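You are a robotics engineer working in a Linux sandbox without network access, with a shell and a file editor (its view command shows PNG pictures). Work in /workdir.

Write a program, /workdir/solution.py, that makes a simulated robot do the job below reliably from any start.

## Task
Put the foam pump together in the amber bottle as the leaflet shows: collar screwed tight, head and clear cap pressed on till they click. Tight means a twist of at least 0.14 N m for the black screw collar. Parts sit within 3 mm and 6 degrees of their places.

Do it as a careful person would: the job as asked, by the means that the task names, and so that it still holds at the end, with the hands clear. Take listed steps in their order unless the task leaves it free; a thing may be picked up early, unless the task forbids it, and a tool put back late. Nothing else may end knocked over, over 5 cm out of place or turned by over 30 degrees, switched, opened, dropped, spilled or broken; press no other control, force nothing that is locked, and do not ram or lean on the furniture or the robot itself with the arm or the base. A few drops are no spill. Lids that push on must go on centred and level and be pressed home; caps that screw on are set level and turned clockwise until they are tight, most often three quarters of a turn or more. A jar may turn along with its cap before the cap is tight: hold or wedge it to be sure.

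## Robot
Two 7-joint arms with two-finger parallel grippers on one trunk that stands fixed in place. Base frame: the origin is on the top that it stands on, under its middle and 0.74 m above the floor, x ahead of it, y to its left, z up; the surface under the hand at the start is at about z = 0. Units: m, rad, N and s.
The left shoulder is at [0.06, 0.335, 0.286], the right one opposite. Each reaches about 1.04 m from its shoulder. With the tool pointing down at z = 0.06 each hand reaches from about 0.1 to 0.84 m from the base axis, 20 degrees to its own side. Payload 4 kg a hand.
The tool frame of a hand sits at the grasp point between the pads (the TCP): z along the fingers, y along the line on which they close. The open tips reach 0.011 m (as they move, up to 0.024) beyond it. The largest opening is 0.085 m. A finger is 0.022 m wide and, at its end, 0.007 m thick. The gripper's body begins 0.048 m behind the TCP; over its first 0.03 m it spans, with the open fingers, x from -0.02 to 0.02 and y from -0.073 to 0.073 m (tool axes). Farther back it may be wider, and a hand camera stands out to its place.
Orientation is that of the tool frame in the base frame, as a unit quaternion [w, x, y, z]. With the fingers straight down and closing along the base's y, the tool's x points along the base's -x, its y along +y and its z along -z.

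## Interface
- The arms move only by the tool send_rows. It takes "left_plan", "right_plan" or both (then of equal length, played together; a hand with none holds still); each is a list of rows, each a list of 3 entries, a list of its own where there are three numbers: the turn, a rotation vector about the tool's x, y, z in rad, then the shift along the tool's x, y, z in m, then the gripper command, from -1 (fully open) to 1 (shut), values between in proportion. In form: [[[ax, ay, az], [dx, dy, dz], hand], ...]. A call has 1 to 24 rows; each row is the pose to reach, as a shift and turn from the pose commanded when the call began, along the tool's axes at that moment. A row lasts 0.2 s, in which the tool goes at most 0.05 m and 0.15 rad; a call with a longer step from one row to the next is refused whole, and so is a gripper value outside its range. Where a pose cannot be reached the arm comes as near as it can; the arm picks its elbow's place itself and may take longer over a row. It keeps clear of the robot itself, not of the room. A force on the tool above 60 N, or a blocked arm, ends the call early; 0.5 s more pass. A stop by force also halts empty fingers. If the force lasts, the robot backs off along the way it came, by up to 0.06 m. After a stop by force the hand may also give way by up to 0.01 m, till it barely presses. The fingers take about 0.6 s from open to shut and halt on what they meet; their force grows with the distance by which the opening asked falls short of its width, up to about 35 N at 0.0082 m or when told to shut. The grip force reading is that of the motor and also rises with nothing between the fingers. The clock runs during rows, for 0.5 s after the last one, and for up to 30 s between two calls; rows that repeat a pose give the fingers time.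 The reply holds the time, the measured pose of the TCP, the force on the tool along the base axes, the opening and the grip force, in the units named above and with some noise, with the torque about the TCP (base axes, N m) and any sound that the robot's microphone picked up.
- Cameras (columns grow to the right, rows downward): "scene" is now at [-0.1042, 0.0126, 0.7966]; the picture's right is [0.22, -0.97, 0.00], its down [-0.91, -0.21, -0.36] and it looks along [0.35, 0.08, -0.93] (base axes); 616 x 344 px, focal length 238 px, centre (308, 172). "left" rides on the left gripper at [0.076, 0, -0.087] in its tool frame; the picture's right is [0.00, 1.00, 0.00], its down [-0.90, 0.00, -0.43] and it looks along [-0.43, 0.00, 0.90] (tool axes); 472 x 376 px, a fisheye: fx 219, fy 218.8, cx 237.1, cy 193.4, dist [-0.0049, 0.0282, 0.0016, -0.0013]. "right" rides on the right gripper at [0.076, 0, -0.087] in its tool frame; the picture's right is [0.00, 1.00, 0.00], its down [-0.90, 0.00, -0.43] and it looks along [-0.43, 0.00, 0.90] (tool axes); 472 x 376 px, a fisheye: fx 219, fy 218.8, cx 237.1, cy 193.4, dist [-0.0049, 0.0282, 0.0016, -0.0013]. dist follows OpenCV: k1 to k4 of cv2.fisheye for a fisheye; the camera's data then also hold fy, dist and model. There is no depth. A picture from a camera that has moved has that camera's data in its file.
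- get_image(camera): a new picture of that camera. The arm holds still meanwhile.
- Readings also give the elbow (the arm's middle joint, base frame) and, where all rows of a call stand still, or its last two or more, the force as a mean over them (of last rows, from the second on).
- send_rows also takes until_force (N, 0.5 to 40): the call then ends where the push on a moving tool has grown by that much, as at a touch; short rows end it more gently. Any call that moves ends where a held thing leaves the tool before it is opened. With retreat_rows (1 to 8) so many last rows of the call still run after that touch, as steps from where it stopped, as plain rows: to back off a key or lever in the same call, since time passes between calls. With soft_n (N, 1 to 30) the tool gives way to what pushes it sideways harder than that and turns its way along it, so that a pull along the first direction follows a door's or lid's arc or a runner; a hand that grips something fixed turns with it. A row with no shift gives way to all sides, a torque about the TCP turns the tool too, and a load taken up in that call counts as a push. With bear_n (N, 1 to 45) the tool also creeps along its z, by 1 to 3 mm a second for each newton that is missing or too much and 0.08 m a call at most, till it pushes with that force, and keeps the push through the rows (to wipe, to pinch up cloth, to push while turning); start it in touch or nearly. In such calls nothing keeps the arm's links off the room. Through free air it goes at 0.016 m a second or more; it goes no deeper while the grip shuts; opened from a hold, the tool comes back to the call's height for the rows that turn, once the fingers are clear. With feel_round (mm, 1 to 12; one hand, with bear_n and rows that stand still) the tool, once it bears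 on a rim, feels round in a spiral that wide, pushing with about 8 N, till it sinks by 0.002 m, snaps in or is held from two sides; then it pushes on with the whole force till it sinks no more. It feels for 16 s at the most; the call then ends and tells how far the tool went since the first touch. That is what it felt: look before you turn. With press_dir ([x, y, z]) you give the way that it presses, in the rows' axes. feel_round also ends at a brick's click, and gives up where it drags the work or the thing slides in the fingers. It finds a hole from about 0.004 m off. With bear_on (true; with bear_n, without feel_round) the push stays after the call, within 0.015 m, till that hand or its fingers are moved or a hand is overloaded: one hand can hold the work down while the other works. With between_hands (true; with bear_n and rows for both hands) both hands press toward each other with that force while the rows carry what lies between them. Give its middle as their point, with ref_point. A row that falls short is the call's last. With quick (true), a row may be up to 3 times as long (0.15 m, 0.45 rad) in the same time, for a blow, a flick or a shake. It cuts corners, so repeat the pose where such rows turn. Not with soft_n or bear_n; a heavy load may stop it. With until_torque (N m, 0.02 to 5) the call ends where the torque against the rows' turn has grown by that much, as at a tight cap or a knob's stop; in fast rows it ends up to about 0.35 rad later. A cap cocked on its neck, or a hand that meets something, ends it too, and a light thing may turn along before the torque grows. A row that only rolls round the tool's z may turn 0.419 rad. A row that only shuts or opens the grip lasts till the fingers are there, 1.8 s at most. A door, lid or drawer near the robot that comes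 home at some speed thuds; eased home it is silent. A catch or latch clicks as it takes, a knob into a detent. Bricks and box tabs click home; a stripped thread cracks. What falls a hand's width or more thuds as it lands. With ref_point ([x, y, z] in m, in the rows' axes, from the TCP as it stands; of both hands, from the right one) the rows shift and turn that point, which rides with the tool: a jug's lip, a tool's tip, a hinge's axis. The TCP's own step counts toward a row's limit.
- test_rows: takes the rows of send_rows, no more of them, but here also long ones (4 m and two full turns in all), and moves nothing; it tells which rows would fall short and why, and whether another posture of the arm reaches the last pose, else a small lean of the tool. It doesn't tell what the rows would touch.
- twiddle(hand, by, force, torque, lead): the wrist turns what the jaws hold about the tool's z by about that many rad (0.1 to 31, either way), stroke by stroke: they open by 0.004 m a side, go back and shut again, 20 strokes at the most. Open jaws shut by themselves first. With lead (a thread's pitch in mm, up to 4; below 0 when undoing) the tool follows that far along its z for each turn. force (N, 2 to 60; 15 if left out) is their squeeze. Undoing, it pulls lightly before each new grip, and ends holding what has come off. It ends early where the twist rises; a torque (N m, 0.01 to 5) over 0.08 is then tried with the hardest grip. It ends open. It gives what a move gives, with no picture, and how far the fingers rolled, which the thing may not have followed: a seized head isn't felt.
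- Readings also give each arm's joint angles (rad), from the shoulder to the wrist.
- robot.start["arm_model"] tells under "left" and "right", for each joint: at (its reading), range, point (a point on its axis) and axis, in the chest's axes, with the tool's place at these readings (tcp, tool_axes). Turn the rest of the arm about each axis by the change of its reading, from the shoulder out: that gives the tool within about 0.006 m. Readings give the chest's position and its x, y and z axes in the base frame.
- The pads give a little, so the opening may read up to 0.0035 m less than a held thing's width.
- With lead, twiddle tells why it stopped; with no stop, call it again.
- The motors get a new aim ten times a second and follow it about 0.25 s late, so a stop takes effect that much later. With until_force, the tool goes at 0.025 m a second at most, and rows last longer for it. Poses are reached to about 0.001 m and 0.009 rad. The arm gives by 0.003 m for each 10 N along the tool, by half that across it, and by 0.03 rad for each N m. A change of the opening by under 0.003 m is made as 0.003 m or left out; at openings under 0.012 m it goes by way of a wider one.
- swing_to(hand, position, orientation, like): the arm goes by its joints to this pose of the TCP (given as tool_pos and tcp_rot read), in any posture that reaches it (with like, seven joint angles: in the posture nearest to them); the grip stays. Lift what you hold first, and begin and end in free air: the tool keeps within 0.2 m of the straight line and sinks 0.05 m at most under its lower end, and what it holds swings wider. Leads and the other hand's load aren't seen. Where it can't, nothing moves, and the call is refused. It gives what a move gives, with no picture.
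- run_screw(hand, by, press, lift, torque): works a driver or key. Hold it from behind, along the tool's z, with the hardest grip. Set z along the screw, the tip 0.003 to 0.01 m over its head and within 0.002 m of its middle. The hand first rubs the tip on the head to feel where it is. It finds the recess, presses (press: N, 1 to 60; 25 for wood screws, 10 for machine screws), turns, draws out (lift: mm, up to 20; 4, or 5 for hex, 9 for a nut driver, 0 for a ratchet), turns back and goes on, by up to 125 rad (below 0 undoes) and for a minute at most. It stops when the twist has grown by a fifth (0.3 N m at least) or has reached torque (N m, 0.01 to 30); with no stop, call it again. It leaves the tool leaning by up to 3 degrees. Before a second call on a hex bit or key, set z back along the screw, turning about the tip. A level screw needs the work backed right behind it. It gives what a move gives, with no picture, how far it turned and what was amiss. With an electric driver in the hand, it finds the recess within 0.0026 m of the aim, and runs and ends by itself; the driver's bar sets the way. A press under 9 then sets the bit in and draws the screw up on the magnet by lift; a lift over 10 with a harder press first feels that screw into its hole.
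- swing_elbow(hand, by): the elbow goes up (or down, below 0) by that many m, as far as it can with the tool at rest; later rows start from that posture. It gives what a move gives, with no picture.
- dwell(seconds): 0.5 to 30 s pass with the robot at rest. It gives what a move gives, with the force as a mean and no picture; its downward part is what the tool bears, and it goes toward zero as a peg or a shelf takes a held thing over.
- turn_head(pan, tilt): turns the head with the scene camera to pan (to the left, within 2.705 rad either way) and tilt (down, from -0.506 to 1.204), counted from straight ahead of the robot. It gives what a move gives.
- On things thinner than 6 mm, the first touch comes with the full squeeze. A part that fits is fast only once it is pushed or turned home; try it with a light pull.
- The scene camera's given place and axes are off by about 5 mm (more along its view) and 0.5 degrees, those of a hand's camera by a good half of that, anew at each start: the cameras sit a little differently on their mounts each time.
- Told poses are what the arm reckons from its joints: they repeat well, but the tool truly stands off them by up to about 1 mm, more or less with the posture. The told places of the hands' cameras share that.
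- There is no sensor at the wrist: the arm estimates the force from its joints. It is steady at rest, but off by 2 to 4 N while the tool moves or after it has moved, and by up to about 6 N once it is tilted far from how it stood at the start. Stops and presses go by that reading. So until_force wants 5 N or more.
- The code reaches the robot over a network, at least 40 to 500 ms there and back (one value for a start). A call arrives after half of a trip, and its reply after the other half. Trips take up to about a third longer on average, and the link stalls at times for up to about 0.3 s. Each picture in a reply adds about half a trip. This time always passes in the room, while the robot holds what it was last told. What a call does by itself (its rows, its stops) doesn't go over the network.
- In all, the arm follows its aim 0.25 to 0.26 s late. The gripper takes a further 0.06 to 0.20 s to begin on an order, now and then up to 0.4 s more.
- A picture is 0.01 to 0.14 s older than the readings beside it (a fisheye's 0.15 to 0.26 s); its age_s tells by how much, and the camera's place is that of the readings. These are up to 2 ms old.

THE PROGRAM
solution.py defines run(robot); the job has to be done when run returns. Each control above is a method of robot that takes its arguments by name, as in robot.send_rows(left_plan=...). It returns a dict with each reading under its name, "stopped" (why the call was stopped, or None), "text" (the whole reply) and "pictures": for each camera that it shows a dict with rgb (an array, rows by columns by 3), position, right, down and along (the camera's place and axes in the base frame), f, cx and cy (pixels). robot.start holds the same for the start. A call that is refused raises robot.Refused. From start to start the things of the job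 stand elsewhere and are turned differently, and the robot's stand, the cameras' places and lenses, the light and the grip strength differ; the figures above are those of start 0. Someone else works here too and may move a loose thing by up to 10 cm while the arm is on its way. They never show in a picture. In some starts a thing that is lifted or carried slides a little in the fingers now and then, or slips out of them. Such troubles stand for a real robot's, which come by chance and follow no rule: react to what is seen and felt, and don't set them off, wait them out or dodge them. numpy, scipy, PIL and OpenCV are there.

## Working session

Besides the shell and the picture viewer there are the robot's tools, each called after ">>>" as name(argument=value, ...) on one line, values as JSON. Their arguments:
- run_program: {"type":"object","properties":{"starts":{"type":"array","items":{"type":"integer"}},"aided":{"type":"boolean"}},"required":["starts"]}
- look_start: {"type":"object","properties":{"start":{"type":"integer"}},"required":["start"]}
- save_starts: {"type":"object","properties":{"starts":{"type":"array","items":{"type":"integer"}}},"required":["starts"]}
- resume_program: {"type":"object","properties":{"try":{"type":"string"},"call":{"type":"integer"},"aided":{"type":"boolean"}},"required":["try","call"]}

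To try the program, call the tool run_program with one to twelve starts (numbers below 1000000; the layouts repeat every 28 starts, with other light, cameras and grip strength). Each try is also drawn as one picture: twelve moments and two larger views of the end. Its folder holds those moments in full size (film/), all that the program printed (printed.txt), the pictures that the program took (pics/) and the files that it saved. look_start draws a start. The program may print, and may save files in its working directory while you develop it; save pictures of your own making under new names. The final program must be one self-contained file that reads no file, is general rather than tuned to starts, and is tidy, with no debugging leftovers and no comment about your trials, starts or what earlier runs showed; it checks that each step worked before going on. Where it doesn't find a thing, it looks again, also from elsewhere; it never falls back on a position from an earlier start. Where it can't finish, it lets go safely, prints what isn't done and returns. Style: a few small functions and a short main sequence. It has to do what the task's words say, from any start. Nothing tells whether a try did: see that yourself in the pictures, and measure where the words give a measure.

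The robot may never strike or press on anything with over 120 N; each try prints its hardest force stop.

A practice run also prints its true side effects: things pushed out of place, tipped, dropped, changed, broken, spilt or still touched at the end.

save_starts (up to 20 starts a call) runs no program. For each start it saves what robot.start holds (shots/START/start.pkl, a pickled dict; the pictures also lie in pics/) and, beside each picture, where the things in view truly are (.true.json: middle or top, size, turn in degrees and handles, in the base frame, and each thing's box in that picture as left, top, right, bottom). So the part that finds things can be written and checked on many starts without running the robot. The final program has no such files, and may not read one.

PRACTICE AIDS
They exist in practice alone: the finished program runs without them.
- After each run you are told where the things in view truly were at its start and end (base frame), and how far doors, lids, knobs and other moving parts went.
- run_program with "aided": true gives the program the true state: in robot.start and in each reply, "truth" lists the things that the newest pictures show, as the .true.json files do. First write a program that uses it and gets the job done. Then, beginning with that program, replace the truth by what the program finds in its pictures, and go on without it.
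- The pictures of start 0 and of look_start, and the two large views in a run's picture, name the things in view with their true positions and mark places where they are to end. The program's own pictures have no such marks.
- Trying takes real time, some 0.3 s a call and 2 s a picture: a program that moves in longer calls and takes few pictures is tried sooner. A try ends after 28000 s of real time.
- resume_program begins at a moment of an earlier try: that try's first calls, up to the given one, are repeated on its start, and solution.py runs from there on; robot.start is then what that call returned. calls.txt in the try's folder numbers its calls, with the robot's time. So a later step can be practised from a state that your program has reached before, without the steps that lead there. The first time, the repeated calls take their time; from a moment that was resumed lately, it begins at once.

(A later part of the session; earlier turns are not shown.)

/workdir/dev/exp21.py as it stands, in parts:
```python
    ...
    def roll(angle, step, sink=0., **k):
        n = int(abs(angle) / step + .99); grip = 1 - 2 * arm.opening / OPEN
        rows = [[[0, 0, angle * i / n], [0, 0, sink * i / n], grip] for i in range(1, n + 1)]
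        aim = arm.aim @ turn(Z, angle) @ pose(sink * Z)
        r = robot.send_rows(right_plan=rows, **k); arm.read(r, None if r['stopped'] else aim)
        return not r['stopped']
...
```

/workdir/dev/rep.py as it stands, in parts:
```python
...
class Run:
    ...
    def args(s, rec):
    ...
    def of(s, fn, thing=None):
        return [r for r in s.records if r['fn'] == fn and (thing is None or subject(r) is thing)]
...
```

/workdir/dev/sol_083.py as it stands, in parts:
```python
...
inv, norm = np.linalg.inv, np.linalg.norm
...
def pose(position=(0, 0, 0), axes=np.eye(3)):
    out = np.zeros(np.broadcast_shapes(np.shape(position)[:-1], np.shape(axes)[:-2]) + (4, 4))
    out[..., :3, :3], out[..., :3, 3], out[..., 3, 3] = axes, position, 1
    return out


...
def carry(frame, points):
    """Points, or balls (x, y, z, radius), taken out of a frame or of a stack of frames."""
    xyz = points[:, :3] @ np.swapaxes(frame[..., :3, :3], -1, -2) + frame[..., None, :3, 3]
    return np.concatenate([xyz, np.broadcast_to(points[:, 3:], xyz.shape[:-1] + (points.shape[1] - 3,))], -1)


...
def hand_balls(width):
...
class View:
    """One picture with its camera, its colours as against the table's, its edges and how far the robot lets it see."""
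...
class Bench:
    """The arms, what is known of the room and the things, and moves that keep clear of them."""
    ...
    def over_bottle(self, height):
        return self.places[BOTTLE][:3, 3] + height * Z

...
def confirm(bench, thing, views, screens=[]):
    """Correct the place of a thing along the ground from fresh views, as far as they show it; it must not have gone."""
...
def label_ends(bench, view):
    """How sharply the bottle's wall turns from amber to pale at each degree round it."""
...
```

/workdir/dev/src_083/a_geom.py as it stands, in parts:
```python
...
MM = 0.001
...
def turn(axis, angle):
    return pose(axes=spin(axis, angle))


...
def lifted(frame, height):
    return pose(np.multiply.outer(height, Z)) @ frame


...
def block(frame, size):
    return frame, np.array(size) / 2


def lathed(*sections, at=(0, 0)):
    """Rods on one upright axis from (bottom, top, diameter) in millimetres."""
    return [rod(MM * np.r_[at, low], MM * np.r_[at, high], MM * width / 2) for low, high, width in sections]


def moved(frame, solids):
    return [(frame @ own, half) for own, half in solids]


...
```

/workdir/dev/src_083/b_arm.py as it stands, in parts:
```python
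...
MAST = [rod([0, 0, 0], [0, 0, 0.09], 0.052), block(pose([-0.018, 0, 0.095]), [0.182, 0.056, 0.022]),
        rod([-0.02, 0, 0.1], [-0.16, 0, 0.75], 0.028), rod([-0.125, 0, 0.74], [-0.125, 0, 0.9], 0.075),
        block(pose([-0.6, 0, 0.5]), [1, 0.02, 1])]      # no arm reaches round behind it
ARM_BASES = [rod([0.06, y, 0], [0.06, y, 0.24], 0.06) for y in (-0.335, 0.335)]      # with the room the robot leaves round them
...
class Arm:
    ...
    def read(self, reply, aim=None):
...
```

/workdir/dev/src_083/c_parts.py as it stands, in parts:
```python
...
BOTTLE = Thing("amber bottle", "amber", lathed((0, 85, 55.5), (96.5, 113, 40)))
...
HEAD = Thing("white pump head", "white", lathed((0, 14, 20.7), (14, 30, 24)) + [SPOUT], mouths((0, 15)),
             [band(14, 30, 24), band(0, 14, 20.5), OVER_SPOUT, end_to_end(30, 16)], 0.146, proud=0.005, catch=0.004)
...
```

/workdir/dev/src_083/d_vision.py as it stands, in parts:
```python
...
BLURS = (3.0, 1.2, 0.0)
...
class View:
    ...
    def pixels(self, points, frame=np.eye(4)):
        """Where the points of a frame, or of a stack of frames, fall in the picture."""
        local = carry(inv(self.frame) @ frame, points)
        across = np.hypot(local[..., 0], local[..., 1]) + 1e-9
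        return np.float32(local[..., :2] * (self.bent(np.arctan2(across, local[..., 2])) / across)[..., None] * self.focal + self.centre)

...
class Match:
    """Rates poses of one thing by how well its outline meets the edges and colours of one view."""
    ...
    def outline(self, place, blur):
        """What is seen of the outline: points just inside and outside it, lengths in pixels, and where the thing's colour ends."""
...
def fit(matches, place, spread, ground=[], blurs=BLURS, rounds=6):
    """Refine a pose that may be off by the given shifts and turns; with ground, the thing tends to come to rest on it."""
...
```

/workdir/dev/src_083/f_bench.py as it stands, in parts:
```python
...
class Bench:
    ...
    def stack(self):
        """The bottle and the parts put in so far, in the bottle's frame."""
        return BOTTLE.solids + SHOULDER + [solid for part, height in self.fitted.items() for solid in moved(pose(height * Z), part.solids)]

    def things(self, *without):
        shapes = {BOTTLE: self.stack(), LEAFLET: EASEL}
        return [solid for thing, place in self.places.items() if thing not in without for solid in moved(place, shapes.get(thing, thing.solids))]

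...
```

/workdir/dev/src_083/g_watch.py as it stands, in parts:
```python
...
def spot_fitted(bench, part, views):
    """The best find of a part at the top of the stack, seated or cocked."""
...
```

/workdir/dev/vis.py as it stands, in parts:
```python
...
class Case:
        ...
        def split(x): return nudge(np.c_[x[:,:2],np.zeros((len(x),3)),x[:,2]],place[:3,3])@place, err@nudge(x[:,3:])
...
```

View /tmp/m1.png

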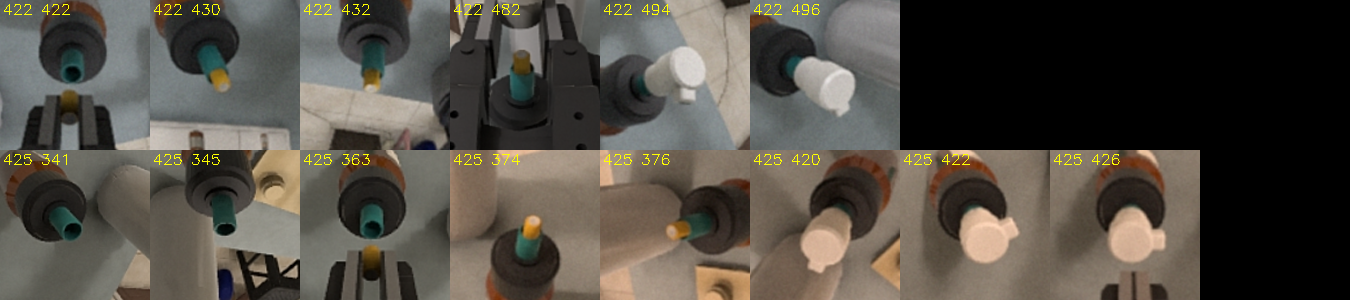

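```bash
cd /workdir && ls runs/083_start436/pics | head -8; cat runs/083_start436/pics/487_right.json | head -c 900; echo; cat > /tmp/lab.py <<'EOF'
import glob,json,cv2,numpy as np,sys,types,importlib.util
spec=importlib.util.spec_from_file_location('S',sys.argv[1] if len(sys.argv)>1 else '/workdir/dev/sol_083.py'); S=importlib.util.module_from_spec(spec); sys.modules['S']=S; spec.loader.exec_module(S)
B={420:(.168,.182,-72,-70),422:(.139,.161,-90,-90),423:(.179,.136,-72,-72),425:(.165,-.216,-43,-44),427:(.192,.11,-87,-87),428:(.157,.182,-87,-88),430:(.116,-.206,-51,-55),432:(.166,-.203,-29,-28),435:(.161,-.219,-42,-43),436:(.152,.12,-111,-105),439:(.198,.153,-124,-123),443:(.204,.173,-80,-80)}
def pic(f):
    c=json.load(open(f[:-4]+'.json')); c['rgb']=cv2.imread(f)[...,::-1].copy(); return c
def load(n):
    x,y,*_=B[n]; out=[]
    for f in sorted(glob.glob(f'/workdir/runs/083_start{n}/pics/*.png')):
        if 'scene' in f: continue
        try: c=json.load(open(f[:-4]+'.json'))
        except Exception: continue
        d=c['position']-np.array([x,y,.08]); r=np.linalg.norm(d)
        if abs(r-.21)<.004 and .68<np.arccos(d[2]/r)<1.22 and -d@c['along']/r>.93: out.append(f)
    return out
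class M: pass
def bench_of(n):
    x,y,*_=B[n]; b=S.Bench.__new__(S.Bench); b.places={S.BOTTLE:S.pose([x,y,0])}; b.fitted={p:p.seat for p in S.PARTS if p is not S.CAP}; return b
def view(f):
    c=pic(f); axes=np.column_stack([c[k] for k in('right','down','along')])
    cam=S.pose(S.CAMERA_PLACE,np.column_stack([[0,1,0],[-.9,0,-.43],[-.43,0,.9]]))
    tool=S.pose(c['position'],axes)@S.inv(cam)
    return S.View(c,S.carry(tool,S.hand_balls(.03)))
if __name__=='__main__':
  for n in B:
    print(n,'head-bottle',B[n][3]-B[n][2])
    for f in load(n):
        b=bench_of(n); v=view(f)
        try: S.confirm(b,S.BOTTLE,[v])
        except S.Trouble: print('   ',f[-13:],'no bottle'); continue
        st=S.label_ends(b,v); rating=np.roll(st,92)-np.roll(st,-92); front=B[n][2]-90
        az=np.degrees(np.arctan2(*(v.eye-b.over_bottle(0))[1::-1]))
        w=lambda a:(a+180)%360-180
        print('   ',f.split('/')[-1],'az from front %4.0f'%w(az-front),'rating %.2f'%rating.max(),'err %+d'%w(rating.argmax()-front))
EOF
time python /tmp/lab.py
```

```text
000_left.json
000_left.png
000_right.json
000_right.png
000_scene.json
000_scene.png
002_scene.json
002_scene.png
{"position": [0.2941, 0.153, 0.2314], "right": [0.7353, -0.2372, -0.6349], "down": [0.1325, -0.8684, 0.4779], "along": [-0.6646, -0.4355, -0.6071], "f": 219.0, "cx": 237.1, "cy": 193.4, "fy": 218.8, "dist": [-0.0049, 0.0282, 0.0016, -0.0013], "model": "fisheye", "age_s": 0.197}
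420 head-bottle 2
    217_left.png az from front -172 rating 0.05 err -44
    436_right.png az from front -172 rating 0.04 err +66
    440_right.png az from front   74 rating 0.19 err -2
    460_right.png az from front   95 rating 0.30 err -1
422 head-bottle 0
    396_right.png az from front  139 rating 0.05 err +1
    528_right.png az from front  161 rating 0.03 err +35
    534_left.png az from front -117 rating 0.21 err -1
    564_right.png az from front  153 rating 0.03 err +19
    567_right.png az from front  105 rating 0.34 err +0
    586_right.png az from front  138 rating 0.08 err +2
    590_right.png az from front -162 rating 0.04 err -43
    598_left.png az from front   10 rating 0.03 err +81
    602_left.png az from front   94 rating 0.31 err +1
423 head-bottle 0
    497_right.png az from front  127 rating 0.10 err +1
    500_right.png az from front   70 rating 0.13 err +0
    520_right.png az from front  116 rating 0.22 err +1
425 head-bottle -1
    458_left.png az from front -150 rating 0.06 err +129
    464_left.png az from front  171 rating 0.05 err +39
    467_left.png az from front -110 rating 0.22 err +0
    494_right.png az from front   80 rating 0.36 err -2
427 head-bottle 0
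    423_right.png az from front  135 rating 0.09 err +0
    429_left.png az from front   66 rating 0.19 err -2
    447_left.png az from front   78 rating 0.28 err -1
428 head-bottle -1
    557_right.png az from front  106 rating 0.31 err -3
    580_right.png az from front   91 rating 0.31 err -4
    601_right.png az from front  118 rating 0.20 err -5
430 head-bottle -4
    353_right.png az from front  128 rating 0.12 err +0
    514_left.png az from front -137 rating 0.05 err -2
    519_right.png az from front  110 rating 0.25 err +0
    548_left.png az from front -173 rating 0.04 err -47
    555_right.png az from front  130 rating 0.15 err +0
    591_left.png az from front  155 rating 0.03 err +22
    597_right.png az from front  106 rating 0.29 err +0
    621_left.png az from front  141 rating 0.09 err +3
    625_left.png az from front -138 rating 0.04 err -3
    630_right.png az from front   95 rating 0.33 err +0
432 head-bottle 1
    410_left.png az from front -173 rating 0.04 err -52
    413_left.png az from front  145 rating 0.05 err +7
    420_right.png az from front   69 rating 0.26 err +1
    442_left.png az from front  155 rating 0.04 err +33
    445_left.png az from front -162 rating 0.04 err -35
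    450_right.png az from front   48 rating 0.10 err -2
    452_right.png az from front   91 rating 0.35 err +0
435 head-bottle -1
    395_left.png az from front  150 rating 0.04 err +7
    398_left.png az from front -154 rating 0.04 err +78
    405_right.png az from front   87 rating 0.34 err -1
    427_left.png az from front  126 rating 0.21 err +0
436 head-bottle 6
    465_right.png az from front -177 rating 0.04 err -43
    468_right.png az from front  110 rating 0.28 err -1
    487_right.png az from front -145 rating 0.04 err -26
    490_right.png az from front  158 rating 0.04 err +21
    497_left.png az from front  -83 rating 0.26 err +1
    521_right.png az from front -164 rating 0.04 err -37
    523_right.png az from front  171 rating 0.03 err +30
    525_right.png az from front  138 rating 0.07 err +1
    530_left.png az from front -103 rating 0.27 err +1
439 head-bottle 1
    527_right.png az from front   25 rating 0.02 err +105
    531_right.png az from front  158 rating 0.05 err +53
    537_left.png az from front  -89 rating 0.28 err +0
    564_left.png az from front  122 rating 0.18 err +0
443 head-bottle 0
    443_right.png az from front  103 rating 0.27 err +0
    466_left.png az from front -150 rating 0.04 err -24
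    470_left.png az from front   73 rating 0.20 err -1
    495_left.png az from front   34 rating 0.02 err -64
    497_left.png az from front   80 rating 0.28 err -1
    520_right.png az from front   84 rating 0.27 err +0
real	0m8.340s
user	0m8.424s
sys	0m0.072s
```

```bash
cd /workdir && sed -n '/^class Match/,/^def triangulate/p' src/d_vision.py; grep -n -A4 "^HEAD\|^BLURS\|^SEATED" src/c_parts.py src/d_vision.py src/g_watch.py | cut -c1-220; cat > /tmp/sp.py <<'EOF'
import sys; sys.path.insert(0,'/tmp')
from lab import *
def heads(n):
    x,y,*_=B[n]; out=[]; z=S.HEAD.seat+S.HEAD.height-.02
    for f in sorted(glob.glob(f'/workdir/runs/083_start{n}/pics/*.png')):
        if 'scene' in f: continue
        try: c=json.load(open(f[:-4]+'.json'))
        except Exception: continue
        d=c['position']-np.array([x,y,z]); r=np.linalg.norm(d)
        if abs(r-.18)<.0035 and .38<np.arccos(d[2]/r)<.93 and -d@c['along']/r>.93: out.append(f)
    last=int(load(n)[-1].split('/')[-1][:3])
    return [f for f in out if int(f.split('/')[-1][:3])<last]
w=lambda a:(a+180)%360-180
if __name__=='__main__':
  for n in B:
    fs=heads(n)[-2:]; res=[]
    for k in range(4):
        b=bench_of(n); vs=[view(f) for f in fs]; S.confirm(b,S.BOTTLE,vs)
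        find=S.spot_fitted(b,S.HEAD,vs); res.append('%+5.1f(%.0f,t%.1f)'%(w(np.degrees(np.arctan2(find.place[1,0],find.place[0,0]))-(B[n][3]-90)),find.score,np.degrees(np.arccos(find.place[2,2]))))
    print(n,[f.split('/')[-1][:5] for f in fs],*res,flush=True)
EOF
time python /tmp/sp.py
```

```text
class Match:
    """Rates poses of one thing by how well its outline meets the edges and colours of one view."""

    def __init__(self, thing, view, others, close=[]):
        """The other solids hide it roughly; close ones, which it may stand in, hide it exactly."""
        self.thing, self.view, self.others, self.close = thing, view, others, close
        self.depth = cv2.erode(view.depth(others), np.ones((3, 3)))
        share = view.share(thing.colour)
        if thing is CAP:      # it tints the table blue and makes wood look like the table
            covered = cv2.resize(np.float32(view.depth(others) < view.depth(TABLE)), share.shape[::-1])
            share = np.maximum(share, covered * view.share("table"))
        self.shares = {blur: blurred(share, blur) for blur in BLURS}

    def against(self, ground):
        """The depths of only those rays that end on the ground."""
        bare = cv2.erode(np.uint8(self.view.depth(ground) < np.minimum(self.view.depth(self.others) + 0.001, 1.5)), np.ones((5, 5)))
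        return self.depth * bare

    def outline(self, place, blur):
        """What is seen of the outline: points just inside and outside it, lengths in pixels, and where the thing's colour ends."""
        thing, eye = self.thing, carry(inv(place), self.view.eye[None])[0]
        pixel = norm(eye) / self.view.focal[0]
        step = max((2 + 1.5 * blur) * pixel, max(half[np.isfinite(half)].max() for _, half in thing.solids) / 25)
        pieces = [edges_of(frame, half, eye, step) for frame, half in [*thing.solids, *thing.holes]]
        points, tangents, inward = map(np.vstack, zip(*pieces))
        solid = np.arange(len(points)) < sum(len(piece[0]) for piece in pieces[:len(thing.solids)])
        span = norm(points - eye, axis=1)
        rays = (points - eye) / span[:, None]
        seen = first_hit(eye, rays, thing.solids + moved(inv(place), self.close)) > span - 0.0015
        seen &= self.view.sees(carry(place, points), self.depth)
        normals = np.cross(tangents, rays) + 1e-12
        lengths = norm(normals, axis=1) / span * self.view.focal[0] * np.where(solid, 1, 0.5)
        normals = unit(normals) * (np.sign((normals * inward).sum(1)) * span * (1.5 + blur / 2) / self.view.focal[0])[:, None]
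        sides = np.array([points + normals, points - normals])[:, seen]
        inner, outer = (self.coloured(eye, unit(side - eye)) for side in sides)
        return np.vstack(np.where((outer > inner)[:, None], sides[::-1], sides)), lengths[seen], inner != outer

    def coloured(self, eye, rays):
        """Which rays meet the thing where it has its colour: the gauze has pale ends."""
        span = first_hit(eye, rays, self.thing.solids)
        return (span < 8) & (norm((eye + span[:, None] * rays)[:, :2], axis=1) >= 0.98 * GAUZE.solids[0][1][0] * (self.thing is GAUZE))

    def rate(self, outline, places, blur):
        points, lengths, border = outline
        if not len(points):
            return np.zeros(len(places))
        inner, outer = np.split(self.view.pixels(points, places), 2, 1)
        dx, dy = np.moveaxis(inner - outer, -1, 0)
        cos, sin = np.moveaxis(sample(self.view.edges[blur], (inner + outer) / 2), -1, 0)
        edge = np.clip((cos * (dx * dx - dy * dy) + 2 * sin * dx * dy) / (dx * dx + dy * dy + 1e-9), -0.3, 1)
        colour = sample(self.shares[blur], inner) - 0.5 * sample(self.shares[blur], outer) - 0.25
        edgy, tinted = {SPRING: (0, 1), GAUZE: (0.5, 1)}.get(self.thing, (1, 1 if blur else 0.2))
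        return (edgy * (edge - 0.15) + tinted * colour * border) @ lengths


def climb(rate, spread, rounds=6, count=90):
    """The best-rated vector near zero, by drawing tries and narrowing in on the better ones; also what spread is left."""
    mean, shape = 0 * spread, np.diag(spread)
    for _ in range(rounds):
        draws = random.standard_normal((count // 2, len(shape))) @ shape
        draws = np.vstack([draws, -draws])
        best = draws[np.argsort(-rate(mean + draws))[:count // 9]]
        mean, shape = mean + best.mean(0), np.linalg.qr(np.vstack([0.45 * shape, 0.85 * best / np.sqrt(len(best))]), "r")
    return mean


@dataclass
class Find:
    place: np.ndarray
    score: float              # grows with the length of outline that the pictures bear out
    length: float             # of the outline that should be seen, in pixels
    misses: list = ()         # how far beside this place each view shows it

    @property
    def quality(self):
        return self.score / (self.length + 20)


def fit(matches, place, spread, ground=[], blurs=BLURS, rounds=6):
    """Refine a pose that may be off by the given shifts and turns; with ground, the thing tends to come to rest on it."""
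    thing = matches[0].thing
    for stage, blur in enumerate(blurs):
        outlines, middle = [match.outline(place, blur) for match in matches], carry(place, thing.middle[None])[0]
        length, support = sum(outline[1].sum() for outline in outlines), nearby(ground, middle, 2 * thing.size + 0.04) * (thing in PARTS)

        def likeness(places):
            return sum(match.rate(outline, places, blur) for match, outline in zip(matches, outlines))

        def sunk(places):
            return np.maximum(0, -distance(carry(places, thing.skin), support).min(1)) if support else np.zeros(1)

        def rate(changes):
            places = nudge(changes, middle) @ place
            return likeness(places) - bool(support) * length * 30 / (1 + blur) * (changes[:, 2] + 3 * sunk(places))
        place = nudge(climb(rate, np.multiply(spread, 0.4 ** stage), rounds), middle) @ place
    return Find(place, (likeness(place[None]) - 100 * length * np.maximum(0, sunk(place[None]) - 0.004))[0], length)


def triangulate(matches, place, doubt):
src/c_parts.py:76:HEAD = Thing("white pump head", "white", lathed((0, 14, 20.7), (14, 30, 24)) + [SPOUT], mouths((0, 15)),
src/c_parts.py-77-             [band(14, 30, 24), band(0, 14, 20.5), OVER_SPOUT, end_to_end(30, 16)], 0.146, proud=0.005, catch=0.004)
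src/c_parts.py-78-CAP = Thing("clear dust cap", "clear", lathed((0, 53, 47)), [], [band(20, 53, 46.3, 4.5), end_to_end(53, 20)], 0.1295, proud=0.001)
src/c_parts.py-79-SHOULDER = lathed((85, 96.5, 50))
src/c_parts.py-80-BOTTLE_HOLDS = [pose(height * Z) @ turn(Y, tilt) @ TOOL_DOWN @ turn(Z, roll) @ pose(-back * Z)      # between the table and a hand at the collar
--
src/d_vision.py:5:BLURS = (3.0, 1.2, 0.0)
src/d_vision.py-6-
src/d_vision.py-7-
src/d_vision.py-8-def blurred(image, sigma):
src/d_vision.py-9-    return cv2.GaussianBlur(np.float32(image), (0, 0), sigma) if sigma else np.float32(image)
--
src/g_watch.py:9:SEATED = {SEAL: 0.28, BARREL: 0.21, SPRING: 0.25, PISTON: 0.23, COLLAR: 0.13, GAUZE: 0.15, HEAD: 0.15, CAP: 0.12}
src/g_watch.py-10-
src/g_watch.py-11-
src/g_watch.py-12-def convincing(thing, find):
src/g_watch.py-13-    return find.quality > CONVINCING.get(thing, 0.1)
420 ['455_r', '457_r']  -1.8(175,t0.7)  -1.5(174,t0.8)  -1.5(174,t0.9)  -1.8(172,t0.8)
422 ['582_r', '584_r']  -1.6(172,t3.1)  -1.6(173,t2.7)  -1.7(173,t3.1)  -1.5(174,t3.0)
423 ['515_r', '517_r']  -0.7(190,t1.1)  -0.7(190,t1.0)  -0.9(190,t1.1)  -0.9(190,t1.2)
425 ['482_l', '487_l']  +0.9(132,t2.6)  +2.0(133,t0.8)  +0.6(130,t1.3)  +0.5(130,t1.4)
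427 ['443_l', '445_l']  -2.6(145,t2.8)  -2.8(146,t3.2)  -2.7(146,t3.0)  -2.5(145,t2.5)
428 ['595_r', '597_r']  -1.6(166,t3.1)  -1.6(168,t3.2)  -2.1(167,t2.9)  -1.6(166,t3.5)
430 ['615_l', '618_l']  +3.8(185,t1.1)  +4.5(185,t0.8)  +4.5(184,t0.7)  +4.2(185,t0.9)
432 ['436_l', '438_l']  +0.1(189,t1.9)  +0.5(190,t1.9)  -0.3(171,t1.7)  +0.5(191,t1.5)
435 ['421_l', '424_l']  -0.6(132,t2.5)  -1.5(126,t2.2)  +0.5(134,t2.4)  -0.4(134,t2.1)
436 ['517_r', '519_r']  -4.8(193,t0.9)  -4.7(193,t0.9)  -4.8(193,t0.9)  -4.9(194,t0.9)
439 ['557_r', '559_r']  +3.2(159,t0.4)  +3.4(159,t0.5)  +2.9(159,t0.6)  +3.4(159,t0.2)
443 ['516_r', '518_r']  -4.7(166,t2.5)  -5.1(167,t2.7)  -5.0(167,t2.6)  -4.8(166,t2.6)
real	0m25.929s
user	0m25.954s
sys	0m0.116s
```

```bash
cd /workdir && grep -n "SPOUT" src/*.py | cut -c1-200; ls runs/082_start234 runs/081_start228; cat dev/rep.py | head -40; cat > /tmp/sp2.py <<'EOF'
import sys; sys.path.insert(0,'/tmp')
from sp import *
import pickle
data=[]
for n in B:
    for f in heads(n)[-2:]:
        b=bench_of(n); v=view(f); S.confirm(b,S.BOTTLE,[v])
        data.append((n,f,b,v,np.radians(B[n][3]-90)))
def one(d,thing):
    n,f,b,v,yaw=d
    start=S.lifted(b.places[S.BOTTLE],S.HEAD.seat)@S.turn(S.Z,yaw)
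    below=S.moved(b.places[S.BOTTLE],b.stack()[:-3])
    m=[S.Match(thing,v,[],below)]
    find=S.fit(m,start,[.001,.001,.0003,0,0,.1],blurs=S.BLURS[1:])
    return w(np.degrees(np.arctan2(find.place[1,0],find.place[0,0])-yaw)),find.score
if __name__=='__main__':
    rows=[]
    for d in data:
        e=d[3].eye-d[2].over_bottle(.17); rows.append((w(np.degrees(np.arctan2(e[1],e[0])-d[4])),np.degrees(np.arccos(e[2]/np.linalg.norm(e))),*one(d,S.HEAD),d[0]))
    for r in sorted(rows): print('az %5.0f lean %3.0f err %+5.1f score %4.0f  %d'%r)
    W=200;ts=[]
    for d in data:
        n,f,b,v,yaw=d
        start=S.lifted(b.places[S.BOTTLE],S.HEAD.seat)@S.turn(S.Z,yaw); m=S.Match(S.HEAD,v,[],[])
        find=S.fit([m],start,[.001,.001,.0003,0,0,0],blurs=S.BLURS[1:])
        pts=m.outline(find.place,0)[0]; p=v.pixels(pts,find.place); p=(p[:len(p)//2]+p[len(p)//2:])/2
        c=v.pixels(np.array([[0,0,.022]]),find.place)[0]; s=3.5
        im=cv2.warpAffine(cv2.imread(f),np.array([[s,0,W/2-s*c[0]],[0,s,W/2-s*c[1]]]),(W,W),flags=cv2.INTER_CUBIC)
        for q in (p-c)*s+W/2: im[int(np.clip(round(q[1]),0,W-1)),int(np.clip(round(q[0]),0,W-1))]=(0,0,255)
        cv2.putText(im,str(n),(2,12),0,.45,(0,255,255),1); ts.append(im)
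    cv2.imwrite('/tmp/m1.png',np.vstack([np.hstack(ts[i:i+6]) for i in range(0,24,6)]))
EOF
python /tmp/sp2.py
```

```text
src/c_parts.py:62:SPOUT = block(pose([0.0095, 0, 0.0243]), [0.018, 0.01, 0.008])
src/c_parts.py:63:OVER_SPOUT = band(19, 29, 30.5, 9, pose(0.0033 * X), [side + turned for side in (90, -90) for turned in range(-30, 31, 10)])
src/c_parts.py:76:HEAD = Thing("white pump head", "white", lathed((0, 14, 20.7), (14, 30, 24)) + [SPOUT], mouths((0, 15)),
src/c_parts.py:77:             [band(14, 30, 24), band(0, 14, 20.5), OVER_SPOUT, end_to_end(30, 16)], 0.146, proud=0.005, catch=0.004)
runs/081_start228:
calls.txt
film
film.png
log.txt
pics
printed.txt
records.pkl
solution.py

runs/082_start234:
calls.txt
film
film.png
log.txt
pics
printed.txt
records.pkl
solution.py
"""Replay of records: load(run) -> list of records; args(rec) rebuilds bench and views with the current sources."""
import sys, pickle, time, glob, os
exec(''.join(open(f).read() for f in sorted(glob.glob('/workdir/src/[a-z]_*.py'))) + open('/workdir/dev/aid.py').read())
np.set_printoptions(precision=3, suppress=True, linewidth=170)
SHORT = {t.name: k for k, t in dict(seal=SEAL, barrel=BARREL, spring=SPRING, piston=PISTON, collar=COLLAR, gauze=GAUZE, head=HEAD, cap=CAP, bottle=BOTTLE, board=BOARD, leaflet=LEAFLET).items()}
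class R: pass
def mm(v): return '[' + ' '.join('%.1f' % (1000 * x) for x in np.ravel(v)) + ']'
def grasp_of(d):
    b = d.get('band') or dict(low=0, width=d['width'])
    return Grasp(d['tool'], min((x for p in PARTS for x in p.bands), key=lambda x: abs(x.low - b['low']) + abs(x.width - b['width'])), d['opening'], d['cost'])
class Run:
    def __init__(s, name):
        s.dir = name if os.path.isdir(name) else glob.glob(f'/workdir/runs/{name}')[0]; s.name = os.path.basename(s.dir)
        d = pickle.load(open(s.dir + '/records.pkl', 'rb')); s.records, s.pics, s.start = d['records'], d['pics'], d['start']
    def pic(s, i): return dict(s.pics[i], rgb=cv2.imdecode(s.pics[i]['rgb'], 1))
    def bench(s, snap):
        r = R(); r.start = s.start; b = Bench(r)
        for k, v in snap.items():
            if k not in ('places', 'fitted', 'parking', 'arms'): setattr(b, k, v)
        b.places = {NAMES[k]: v for k, v in snap['places'].items()}; b.fitted = {NAMES[k]: v for k, v in snap['fitted'].items()}
        b.parking = {a: snap['parking'][a.side] for a in b.arms if a.side in snap['parking']}
        for a, d in zip(b.arms, snap['arms']):
            d = dict(d); a.chain.low, a.chain.high = d.pop('low'), d.pop('high'); vars(a).update(d)
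            a.shunned = list(getattr(a, 'shunned', [])); a.part = NAMES.get(a.part); a.grasp = a.grasp and grasp_of(a.grasp)
        return b
    def args(s, rec):
        box = []
        def un(a):
            k = a[0]
            if k == 'view':
                p = un(a[1]); side = a[3] if isinstance(a[3], (str, type(None))) else next((x.side for x in box[0].arms if np.allclose(x.camera_error, a[3])), None); v = View(p, a[2], side and box[0].arms[side == 'right']); v.rgb = p['rgb']; v.frame = a[4] if len(a) > 4 else v.frame; return v
            if k == 'pic': return s.pic(a[1])
            if k == 'thing': return NAMES[a[1]]
            if k == 'arm': return box[0].arms[a[1] == 'right']
            if k == 'bench': box.append(s.bench(a[1])); return box[0]
            if k == 'grasp': return grasp_of(a[1])
            if k == 'list': return [un(x) for x in a[1]]
            return a[1]
        return [un(a) for a in rec['args']]
    def of(s, fn, thing=None):
az  -176 lean  35 err  +0.2 score   84  422
az  -167 lean  47 err  -1.0 score   69  435
az  -156 lean  35 err  +6.8 score   93  430
az  -134 lean  25 err  +3.5 score   91  428
az  -119 lean  40 err  +3.0 score   59  425
az  -118 lean  27 err  +5.3 score   78  439
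az     8 lean  36 err  +0.9 score   86  439
az    63 lean  28 err  +0.5 score   81  432
az    65 lean  45 err  -3.5 score   73  427
az    73 lean  35 err  -6.0 score  106  436
az    80 lean  51 err  -1.1 score   91  443
az    82 lean  44 err  +0.9 score  105  423
az    82 lean  34 err  -0.7 score  102  420
az   122 lean  41 err  -1.2 score   90  428
az   122 lean  50 err  -7.6 score   72  422
az   128 lean  32 err  -1.1 score   83  423
az   134 lean  33 err  -6.1 score   63  435
az   144 lean  53 err  +0.4 score   66  443
az   150 lean  40 err  +3.2 score   91  430
az   158 lean  37 err  +0.4 score   72  427
az   160 lean  29 err  -1.2 score   77  420
az   161 lean  43 err  -4.0 score   95  436
az   162 lean  46 err  +6.8 score   68  432
az   168 lean  44 err  +0.3 score   92  425
```

View /tmp/m1.png

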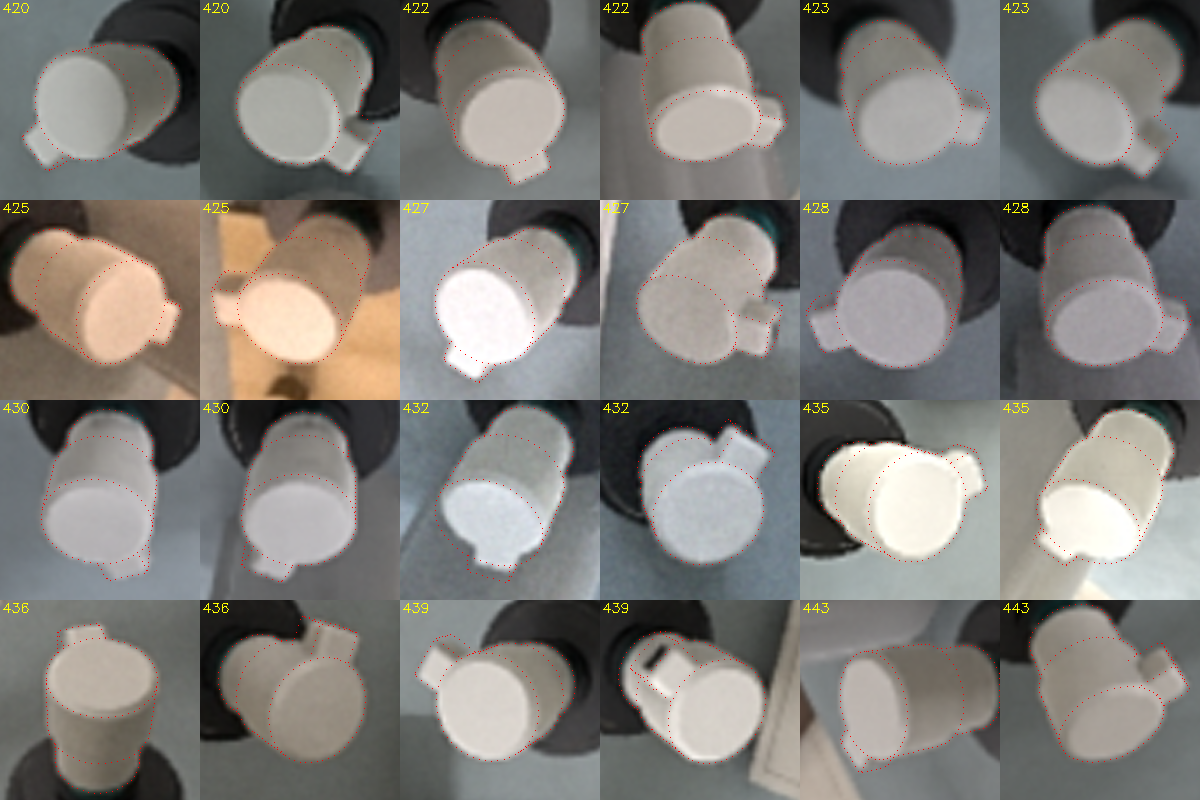

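```bash
cd /workdir && sed -n 40,60p dev/rep.py; cat dev/hook.py | head -70; sed -n 1,58p src/c_parts.py; python - <<'EOF'
import pickle,collections
d=pickle.load(open('/workdir/runs/082_start234/records.pkl','rb'))
print(collections.Counter(r['fn'] for r in d['records']))
r=[r for r in d['records'] if r['fn']=='spot_fitted']
if r: print(r[-3].keys(), r[-3].get('truth'))
EOF
```

```text
    def of(s, fn, thing=None):
        return [r for r in s.records if r['fn'] == fn and (thing is None or subject(r) is thing)]
    def at(s, call, fn=None): return next(r for r in s.records if r['call'] == call and fn in (None, r['fn']))
def subject(rec):
    for a in rec['args']:
        if a[0] == 'thing': return NAMES[a[1]]
    return next((NAMES[a['part']] for a in rec['args'][0][1]['arms'] if a['part']), None)
def off(thing, place, truth):
    t = truth.get(thing.name)
    if not t or place is None: return '?'
    mid = (place @ [0.0035 * (thing is HEAD), 0, thing.height / 2, 1])[:3]
    return mm(mid - t['centre']) + ' tilt %.0f/%d' % (np.degrees(np.arccos(np.clip(place[2, 2], -1, 1))), t['tilt'])
def overlay(view, items, centre=None, half=50, scale=3, rgb=None):
    rgb = view.rgb if rgb is None else rgb
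    if centre is None: x0, y0, w, h = 0, 0, rgb.shape[1], rgb.shape[0]
    else: u = view.pixels(np.array([centre]))[0]; x0, y0, w, h = int(u[0]) - half, int(u[1]) - half, 2 * half, 2 * half
    im = cv2.warpAffine(np.ascontiguousarray(rgb[:, :, ::-1]), np.array([[scale, 0, -x0 * scale], [0, scale, -y0 * scale]], float), (int(w * scale), int(h * scale)), flags=cv2.INTER_CUBIC)
    im = (255 * (im / 255.) ** .8).astype(np.uint8)
    for k, (thing, place) in enumerate(items):
        pts = Match(thing, view, []).outline(place, 0.)[0]
        if not len(pts): continue

# ---- dev hook: logs beliefs against the truth and keeps replayable records
import pickle, time, traceback, os, zlib
np.set_printoptions(precision=3, suppress=True, linewidth=200)
LOG, RECORDS, TRUTH, STATE = [], [], {}, dict(call=0, t=0., depth=0, bench=None)
SHORT = {t.name: k for k, t in dict(seal=SEAL, barrel=BARREL, spring=SPRING, piston=PISTON, collar=COLLAR, gauze=GAUZE, head=HEAD, cap=CAP, bottle=BOTTLE, board=BOARD, leaflet=LEAFLET).items()}
def log(*a):
    LOG.append('%4d %5.0f ' % (STATE['call'], STATE['t']) + ' ' * STATE['depth'] + ' '.join(map(str, a)))
    with open('log.txt', 'a') as f: f.write(LOG[-1] + '\n')
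def mm(v): return '[' + ' '.join('%.1f' % (1000 * x) for x in np.ravel(v)) + ']'
class Spy:
    def __init__(s, robot): s.r, s.start, s.Refused = robot, robot.start, robot.Refused; s.note(robot.start)
    def note(s, rep):
        STATE['t'] = rep.get('t', STATE['t'])
        for t in rep.get('truth') or []:
            if t['name'] in NAMES and t['centre'][2] < 0.7:
                old = TRUTH.get(t['name']); TRUTH[t['name']] = t
                b = STATE['bench']; held = b and any(a.part is NAMES[t['name']] or norm(a.tool[:3, 3] - t['centre']) < .08 and a.grasp and a.holding() for a in b.arms)
                if old and not held and norm(np.subtract(old['centre'], t['centre'])) > 0.0025: log('  TRUTH moved', SHORT[t['name']], old['centre'], '->', t['centre'], 'tilt', t['tilt'])
    def __getattr__(s, name):
        def call(**k):
            try: rep = getattr(s.r, name)(**k)
            except s.r.Refused as e: STATE['call'] += 1; log('  refused', name, str(e)[:100]); raise
            STATE['call'] += 1; s.note(rep)
            if rep.get('stopped') and 'until_force' not in k or rep.get('stopped') and 'changed by' not in rep['stopped']: log('  STOP', name, rep['stopped'][:200])
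            for a in STATE['bench'].arms if STATE['bench'] and 'left_tool_pos' in rep else []:
                t = a.part and next((t for t in rep.get('truth') or [] if t['name'] == a.part.name), None)
                if t:
                    rot = Rotation.from_quat(np.roll(rep[a.side + '_tcp_rot'], -1)).as_matrix()
                    now = np.r_[(np.array(t['centre']) - rep[a.side + '_tool_pos']) @ rot]
                    if STATE.get('hold') and STATE['hold'][0] is a.grasp and norm(now - STATE['hold'][1]) > .0022:
                        log('  SLID', SHORT[a.part.name], mm(now - STATE['hold'][1]), 'up in tool', rot[2], 'tilt', t['tilt'], 'w', rep[a.side + '_grip_width'], 'in', name); STATE['hold'] = None
                    if not STATE.get('hold') or STATE['hold'][0] is not a.grasp: STATE['hold'] = (a.grasp, now)
            if rep.get('heard'): log('  heard', rep['heard'])
            if name == 'twiddle': log('  twiddle', {a: b for a, b in rep.items() if not a.startswith(('left', 'right', 'chest', 'head', 'text', 'pictures', 'truth'))}, rep[k['hand'] + '_tool_pos'], '|', [l for l in rep['text'].split('\n') if not l.startswith(('left', 'right', 'chest', 'head', 't:'))])
            return rep
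        return call
def off(thing, place):
    t = TRUTH.get(thing.name)
    if not t or place is None: return '?'
    if thing in (BOARD, LEAFLET): return mm((place[:3, 3] - t['centre'])[:2])
    mid = (place @ [0.0035 * (thing is HEAD), 0, thing.height / 2, 1])[:3]
    return mm(mid - t['centre']) + ' tilt %.0f/%d' % (np.degrees(np.arccos(np.clip(place[2, 2], -1, 1))), t['tilt'])
_view_init = View.__init__
def view_init(s, picture, balls, arm=None): _view_init(s, picture, balls, arm); s.raw = (picture, balls, getattr(arm, 'side', None))
View.__init__ = view_init
PICS = {}
def packed(a):
    if isinstance(a, View): return ('view', packed(a.raw[0]), *a.raw[1:], a.frame.copy())
    if isinstance(a, dict) and 'rgb' in a:
        PICS.setdefault(id(a), (a, len(PICS))); return ('pic', PICS[id(a)][1])
    if isinstance(a, Thing): return ('thing', a.name)
    if isinstance(a, Arm): return ('arm', a.side)
    if isinstance(a, Bench): return ('bench', snapshot(a))
    if isinstance(a, Grasp): return ('grasp', dict(vars(a), band=dict(vars(a.band))))
    if isinstance(a, list): return ('list', [packed(x) for x in a])
    return ('raw', a)
def snapshot(b):
    out = {k: v for k, v in vars(b).items() if k not in ('robot', 'arms', 'places', 'fitted', 'parking', 'clues')}
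    out.update(room=list(b.room), places={k.name: v for k, v in b.places.items()}, fitted={k.name: v for k, v in b.fitted.items()}, parking={a.side: q for a, q in b.parking.items()},
        arms=[dict({k: v for k, v in vars(a).items() if k not in ('robot', 'chain', 'reply', 'clues')}, part=a.part and a.part.name, grasp=a.grasp and dict(vars(a.grasp), band=vars(a.grasp.band)), low=a.chain.low.copy(), high=a.chain.high.copy()) for a in b.arms])
    return out
FINDS = []
_convincing = convincing
def convincing(thing, find):
    if not FINDS or FINDS[-1] is not find: FINDS.append(find)
    return _convincing(thing, find)
def traced(name, after=None, keep=False, before=None):
    fn = globals()[name]
    def wrapper(*a, **k):

# ---------------------------------------------------------------- the things of the job

@dataclass(eq=False)
class Band:
    """A stretch of an axis in a part that may be gripped, the width there and by how much less the fingers are closed."""
    low: float
    high: float
    width: float
    squeeze: float
    frame: np.ndarray         # has that axis as its z
    azimuths: list            # round it, if not all will do


@dataclass(eq=False)
class Thing:
    """Shape and handling data; a thing's frame is at its foot, with z up as it sits in the bottle."""
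    name: str
    colour: str
    solids: list
    holes: list = ()          # mouths of its bores, which show as edges
    bands: list = ()
    seat: float = 0.0         # height of its foot when it rests in its place
    proud: float = 0.0        # how far above its seat it stands before it is screwed or pressed home
    catch: float = 0.0        # how far above that it rests until it gets a firm push
    drop: float = 0.0         # how far above its seat it may be let go
    sinks: float = 0.0        # from how far above its seat it goes down better when let go than in the fingers
    stuck: float = 0.008      # from how far above its seat lifting it would take along what it is stuck on
    rest: float = 90.0        # tilt of its axis in degrees when it lies on its side

    def __post_init__(self):
        sizes = [np.where(np.isinf(half), half[0], half) for _, half in self.solids]
        self.height, self.size = top_of(self.solids), np.max(sizes)
        self.middle = np.average([frame[:3, 3] for frame, _ in self.solids], 0, np.prod(sizes, 1))
        self.skin = np.vstack([carry(frame, skin_of(half)) for frame, half in self.solids])


def skin_of(half):
    """Points all over a rod's side, or a block's corners."""
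    if np.isfinite(half[1]):
        return np.array(list(itertools.product((-1, 1), repeat=3))) * half
    return np.vstack([heading(around(16)) * half[0] + z * Z for z in np.linspace(-half[2], half[2], 2 + int(half[2] / 0.005))])


def top_of(solids):
    return max(frame[2, 3] + half[2] for frame, half in solids if frame[2, 2] > 0.5)


def band(low, high, width, squeeze=3, frame=np.eye(4), azimuths=()):
    return Band(MM * low, MM * high, MM * width, MM * squeeze, frame, np.radians(azimuths))


def end_to_end(length, width):
    """The band for taking a lying part by both its ends where there is no room beside it."""
    return band(-width / 2, width / 2, length, 4, pose(MM * length / 2 * Z) @ turn(X, np.pi / 2), [0, 180])


def mouths(*rows, at=(0, 0)):
Counter({'confirm': 44, 'refit': 20, 'spot': 18, 'spot_fitted': 13, 'check_hold': 10, 'add': 8, 'straighten': 1})
dict_keys(['fn', 'call', 'args', 'kw', 'truth']) {'amber bottle': {'name': 'amber bottle', 'centre': [0.119, -0.205, 0.057], 'size': [0.056, 0.056, 0.113], 'yaw': -52.0, 'tilt': 0, 'foot_top_z': [0.0, 0.113]}, 'neck seal': {'name': 'neck seal', 'centre': [0.119, -0.205, 0.112], 'size': [0.04, 0.04, 0.009], 'yaw': 35.0, 'tilt': 0, 'foot_top_z': [0.107, 0.116]}, 'pump barrel': {'name': 'pump barrel', 'centre': [0.118, -0.205, 0.069], 'size': [0.039, 0.039, 0.118], 'yaw': -118.0, 'tilt': 0, 'foot_top_z': [0.01, 0.128]}, 'pump spring': {'name': 'pump spring', 'centre': [0.118, -0.206, 0.092], 'size': [0.01, 0.01, 0.052], 'yaw': -88.0, 'tilt': 0, 'foot_top_z': [0.066, 0.118]}, 'teal piston': {'name': 'teal piston', 'centre': [0.118, -0.206, 0.134], 'size': [0.022, 0.022, 0.052], 'yaw': -5.0, 'tilt': 0, 'foot_top_z': [0.108, 0.16]}, 'yellow gauze insert': {'name': 'yellow gauze insert', 'centre': [0.118, -0.206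, 0.16], 'size': [0.009, 0.009, 0.02], 'yaw': -42.0, 'tilt': 0, 'foot_top_z': [0.15, 0.17]}, 'black screw collar': {'name': 'black screw collar', 'centre': [0.119, -0.205, 0.119], 'size': [0.048, 0.048, 0.037], 'yaw': -45.0, 'tilt': 0, 'foot_top_z': [0.101, 0.138]}, 'white pump head': {'name': 'white pump head', 'centre': [0.116, -0.208, 0.161], 'size': [0.024, 0.031, 0.03], 'yaw': -48.0, 'tilt': 1, 'foot_top_z': [0.145, 0.176]}, 'clear dust cap': {'name': 'clear dust cap', 'centre': [0.337, -0.399, 0.036], 'size': [0.047, 0.047, 0.053], 'yaw': -47.0, 'tilt': 0, 'foot_top_z': [0.009, 0.062]}, 'leaflet': {'name': 'leaflet', 'centre': [0.312, -0.025, 0.133], 'size': [0.42, 0.193, 0.265], 'yaw': -39.0, 'tilt': 0, 'foot_top_z': [0.0, 0.265]}, 'pump drying board': {'name': 'pump drying board', 'centre': [0.284, -0.4, 0.047], 'size': [0.28, 0.15, 0.093], 'yaw': -47.0, 'tilt': 0, 'foot_top_z': [0.0, 0.093]}}
```

```bash
cd /workdir && cat > /tmp/sp3.py <<'EOF'
exec(open('/workdir/dev/rep.py').read())
w=lambda a:(a+180)%360-180
out=[]
for d in sorted(glob.glob('/workdir/runs/08[12]_start*')):
    if not os.path.exists(d+'/records.pkl'): continue
    run=Run(d)
    for rec in run.of('spot_fitted',HEAD):
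        t=rec['truth'].get(HEAD.name)
        if not t or not .160<t['centre'][2]<.1625 or t['tilt']>3: continue
        b,part,views=run.args(rec)
        if len(views)!=2: continue
        find=spot_fitted(b,HEAD,views)
        below=moved(b.places[BOTTLE],b.stack()[:-3]); others=MAST[:3]+ARM_BASES+b.things(BOTTLE)
        ms=[Match(HEAD,v,others,below) for v in views]
        for m in ms:
            m.thing=None; m.view.mount=None; m.view.rays=None; m.view.free=None; m.view.hues=None; m.view.glitter=None; m.view.rgb=None
            m.view.edges={k:np.float16(v) for k,v in m.view.edges.items() if k<2}; m.shares={k:np.float16(v) for k,v in m.shares.items() if k<2}
        out.append((run.name,rec['call'],t['yaw']-90,find.place,[(dict(vars(m),view=dict(vars(m.view)))) for m in ms]))
        print(run.name,rec['call'],'%+.1f'%w(np.degrees(np.arctan2(find.place[1,0],find.place[0,0]))-t['yaw']+90),flush=True)
pickle.dump(out,open('/tmp/heads.pkl','wb'))
EOF
time python /tmp/sp3.py | awk '{printf "%s ", $3} END {print NR}'; ls -la /tmp/heads.pkl
```

```text
-0.5 +1.6 -3.5 -2.9 -0.2 -0.4 +1.0 -0.4 -0.9 -1.5 -2.7 -0.6 +0.6 -0.5 -1.5 -0.3 -1.7 +4.2 +0.3 -3.8 -1.5 -2.2 -1.9 -0.2 +2.4 -4.2 +0.5 -3.5 -0.6 -1.2 -0.9 -0.4 -3.3 +0.6 -1.0 -1.0 -1.5 +2.0 +1.9 +3.2 +2.9 -4.5 +3.5 +0.1 -1.1 -0.7 -0.6 -0.3 +0.3 -0.1 +0.8 -1.0 52
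-rw-r--r-- 1 agent agent 240297611 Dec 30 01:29 /tmp/heads.pkl
real	0m25.965s
user	0m25.263s
sys	0m0.829s
```

```bash
cd /workdir && cat > /tmp/sp4.py <<'EOF'
exec(open('/workdir/dev/rep.py').read())
w=lambda a:(a+180)%360-180
D=[]
for name,call,yaw,place,ms in pickle.load(open('/tmp/heads.pkl','rb')):
    L=[]
    for d in ms:
        m=Match.__new__(Match); vars(m).update(d); v=View.__new__(View); vars(v).update(d['view']); m.view=v
        v.edges={k:np.float32(e) for k,e in v.edges.items()}; m.shares={k:np.float32(e) for k,e in m.shares.items()}; L.append(m)
    D.append((name,yaw,place,L))
def shape(W=9,H=7,zc=24,end=19,top=30,ch=0):
    body=lathed((0,14,20.7),(14,top,24)) if not ch else lathed((0,14,20.7),(14,top-ch,24),(top-ch,top,24-2*ch))
    return replace(HEAD,solids=body+[block(pose([end/2*MM,0,zc*MM]),[end*MM,W*MM,H*MM])])
def yaw_of(p): return np.degrees(np.arctan2(p[1,0],p[0,0]))
def test(mode,**k):
    th=shape(**k); errs=[];sc=[]
    for name,yaw,place,ms in D:
        for m in ms: m.thing=th
        if mode=='joint':
            f=fit(ms,place,[.0005,.0005,.0005,.01,.01,.08],blurs=BLURS[1:]); errs.append(w(yaw_of(f.place)-yaw)); sc.append(f.score)
        else:
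            bl=BLURS[1:2] if mode=='eachblur' else BLURS[1:]
            fs=[fit([m],place,[.0005,.0005,.0003,0,0,.08],blurs=bl) for m in ms]; errs.append(np.mean([w(yaw_of(f.place)-yaw) for f in fs])); sc.append(sum(f.score for f in fs))
    e=np.array(errs); print(mode,k,'mean %+.2f rms %.2f max %.1f n>3 %d score %.1f'%(e.mean(),np.sqrt((e**2).mean()),abs(e).max(),(abs(e)>3).sum(),np.mean(sc)),flush=True)
if __name__=='__main__':
    e=np.array([w(yaw_of(p)-y) for _,y,p,_ in D]); print('now rms %.2f max %.1f'%(np.sqrt((e**2).mean()),abs(e).max()))
    for mode in ('joint','each','eachblur'):
        test(mode,W=10,H=8,zc=24.3,end=18.5); test(mode); test(mode,W=8.5,H=6.5); test(mode,zc=24.5); test(mode,zc=25); test(mode,end=18.5); test(mode,top=29.5); test(mode,ch=1)
EOF
time python /tmp/sp4.py
```

```text
now rms 1.98 max 4.5
joint {'W': 10, 'H': 8, 'zc': 24.3, 'end': 18.5} mean -0.59 rms 1.91 max 4.3 n>3 8 score 183.1
joint {} mean -0.39 rms 2.05 max 5.0 n>3 9 score 182.1
joint {'W': 8.5, 'H': 6.5} mean -0.28 rms 2.04 max 5.3 n>3 8 score 180.5
joint {'zc': 24.5} mean -0.45 rms 1.53 max 4.0 n>3 4 score 182.7
joint {'zc': 25} mean -0.43 rms 1.25 max 3.1 n>3 1 score 181.9
joint {'end': 18.5} mean -0.41 rms 1.94 max 5.1 n>3 6 score 184.9
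joint {'top': 29.5} mean -0.35 rms 1.65 max 4.1 n>3 4 score 185.0
joint {'ch': 1} mean -0.61 rms 1.32 max 2.9 n>3 0 score 297.9
each {'W': 10, 'H': 8, 'zc': 24.3, 'end': 18.5} mean -0.50 rms 1.91 max 5.1 n>3 6 score 189.5
each {} mean -0.31 rms 1.91 max 5.1 n>3 4 score 190.6
each {'W': 8.5, 'H': 6.5} mean -0.22 rms 2.06 max 5.5 n>3 5 score 188.4
each {'zc': 24.5} mean -0.41 rms 1.63 max 4.2 n>3 3 score 190.5
each {'zc': 25} mean -0.61 rms 1.45 max 3.8 n>3 2 score 189.0
each {'end': 18.5} mean -0.29 rms 1.89 max 5.6 n>3 4 score 191.7
each {'top': 29.5} mean -0.46 rms 1.79 max 4.5 n>3 4 score 190.3
each {'ch': 1} mean -0.66 rms 1.37 max 3.8 n>3 3 score 298.1
eachblur {'W': 10, 'H': 8, 'zc': 24.3, 'end': 18.5} mean -0.61 rms 1.62 max 4.2 n>3 2 score 337.7
eachblur {} mean -0.53 rms 1.74 max 4.8 n>3 3 score 338.0
eachblur {'W': 8.5, 'H': 6.5} mean -0.54 rms 1.82 max 5.6 n>3 3 score 336.1
eachblur {'zc': 24.5} mean -0.60 rms 1.47 max 4.0 n>3 1 score 337.8
eachblur {'zc': 25} mean -0.58 rms 1.23 max 2.8 n>3 0 score 337.6
eachblur {'end': 18.5} mean -0.55 rms 1.76 max 5.1 n>3 2 score 338.7
eachblur {'top': 29.5} mean -0.55 rms 1.57 max 4.1 n>3 2 score 337.0
eachblur {'ch': 1} mean -0.52 rms 1.22 max 3.1 n>3 1 score 544.9
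real	0m43.582s
user	0m43.421s
sys	0m0.348s
```

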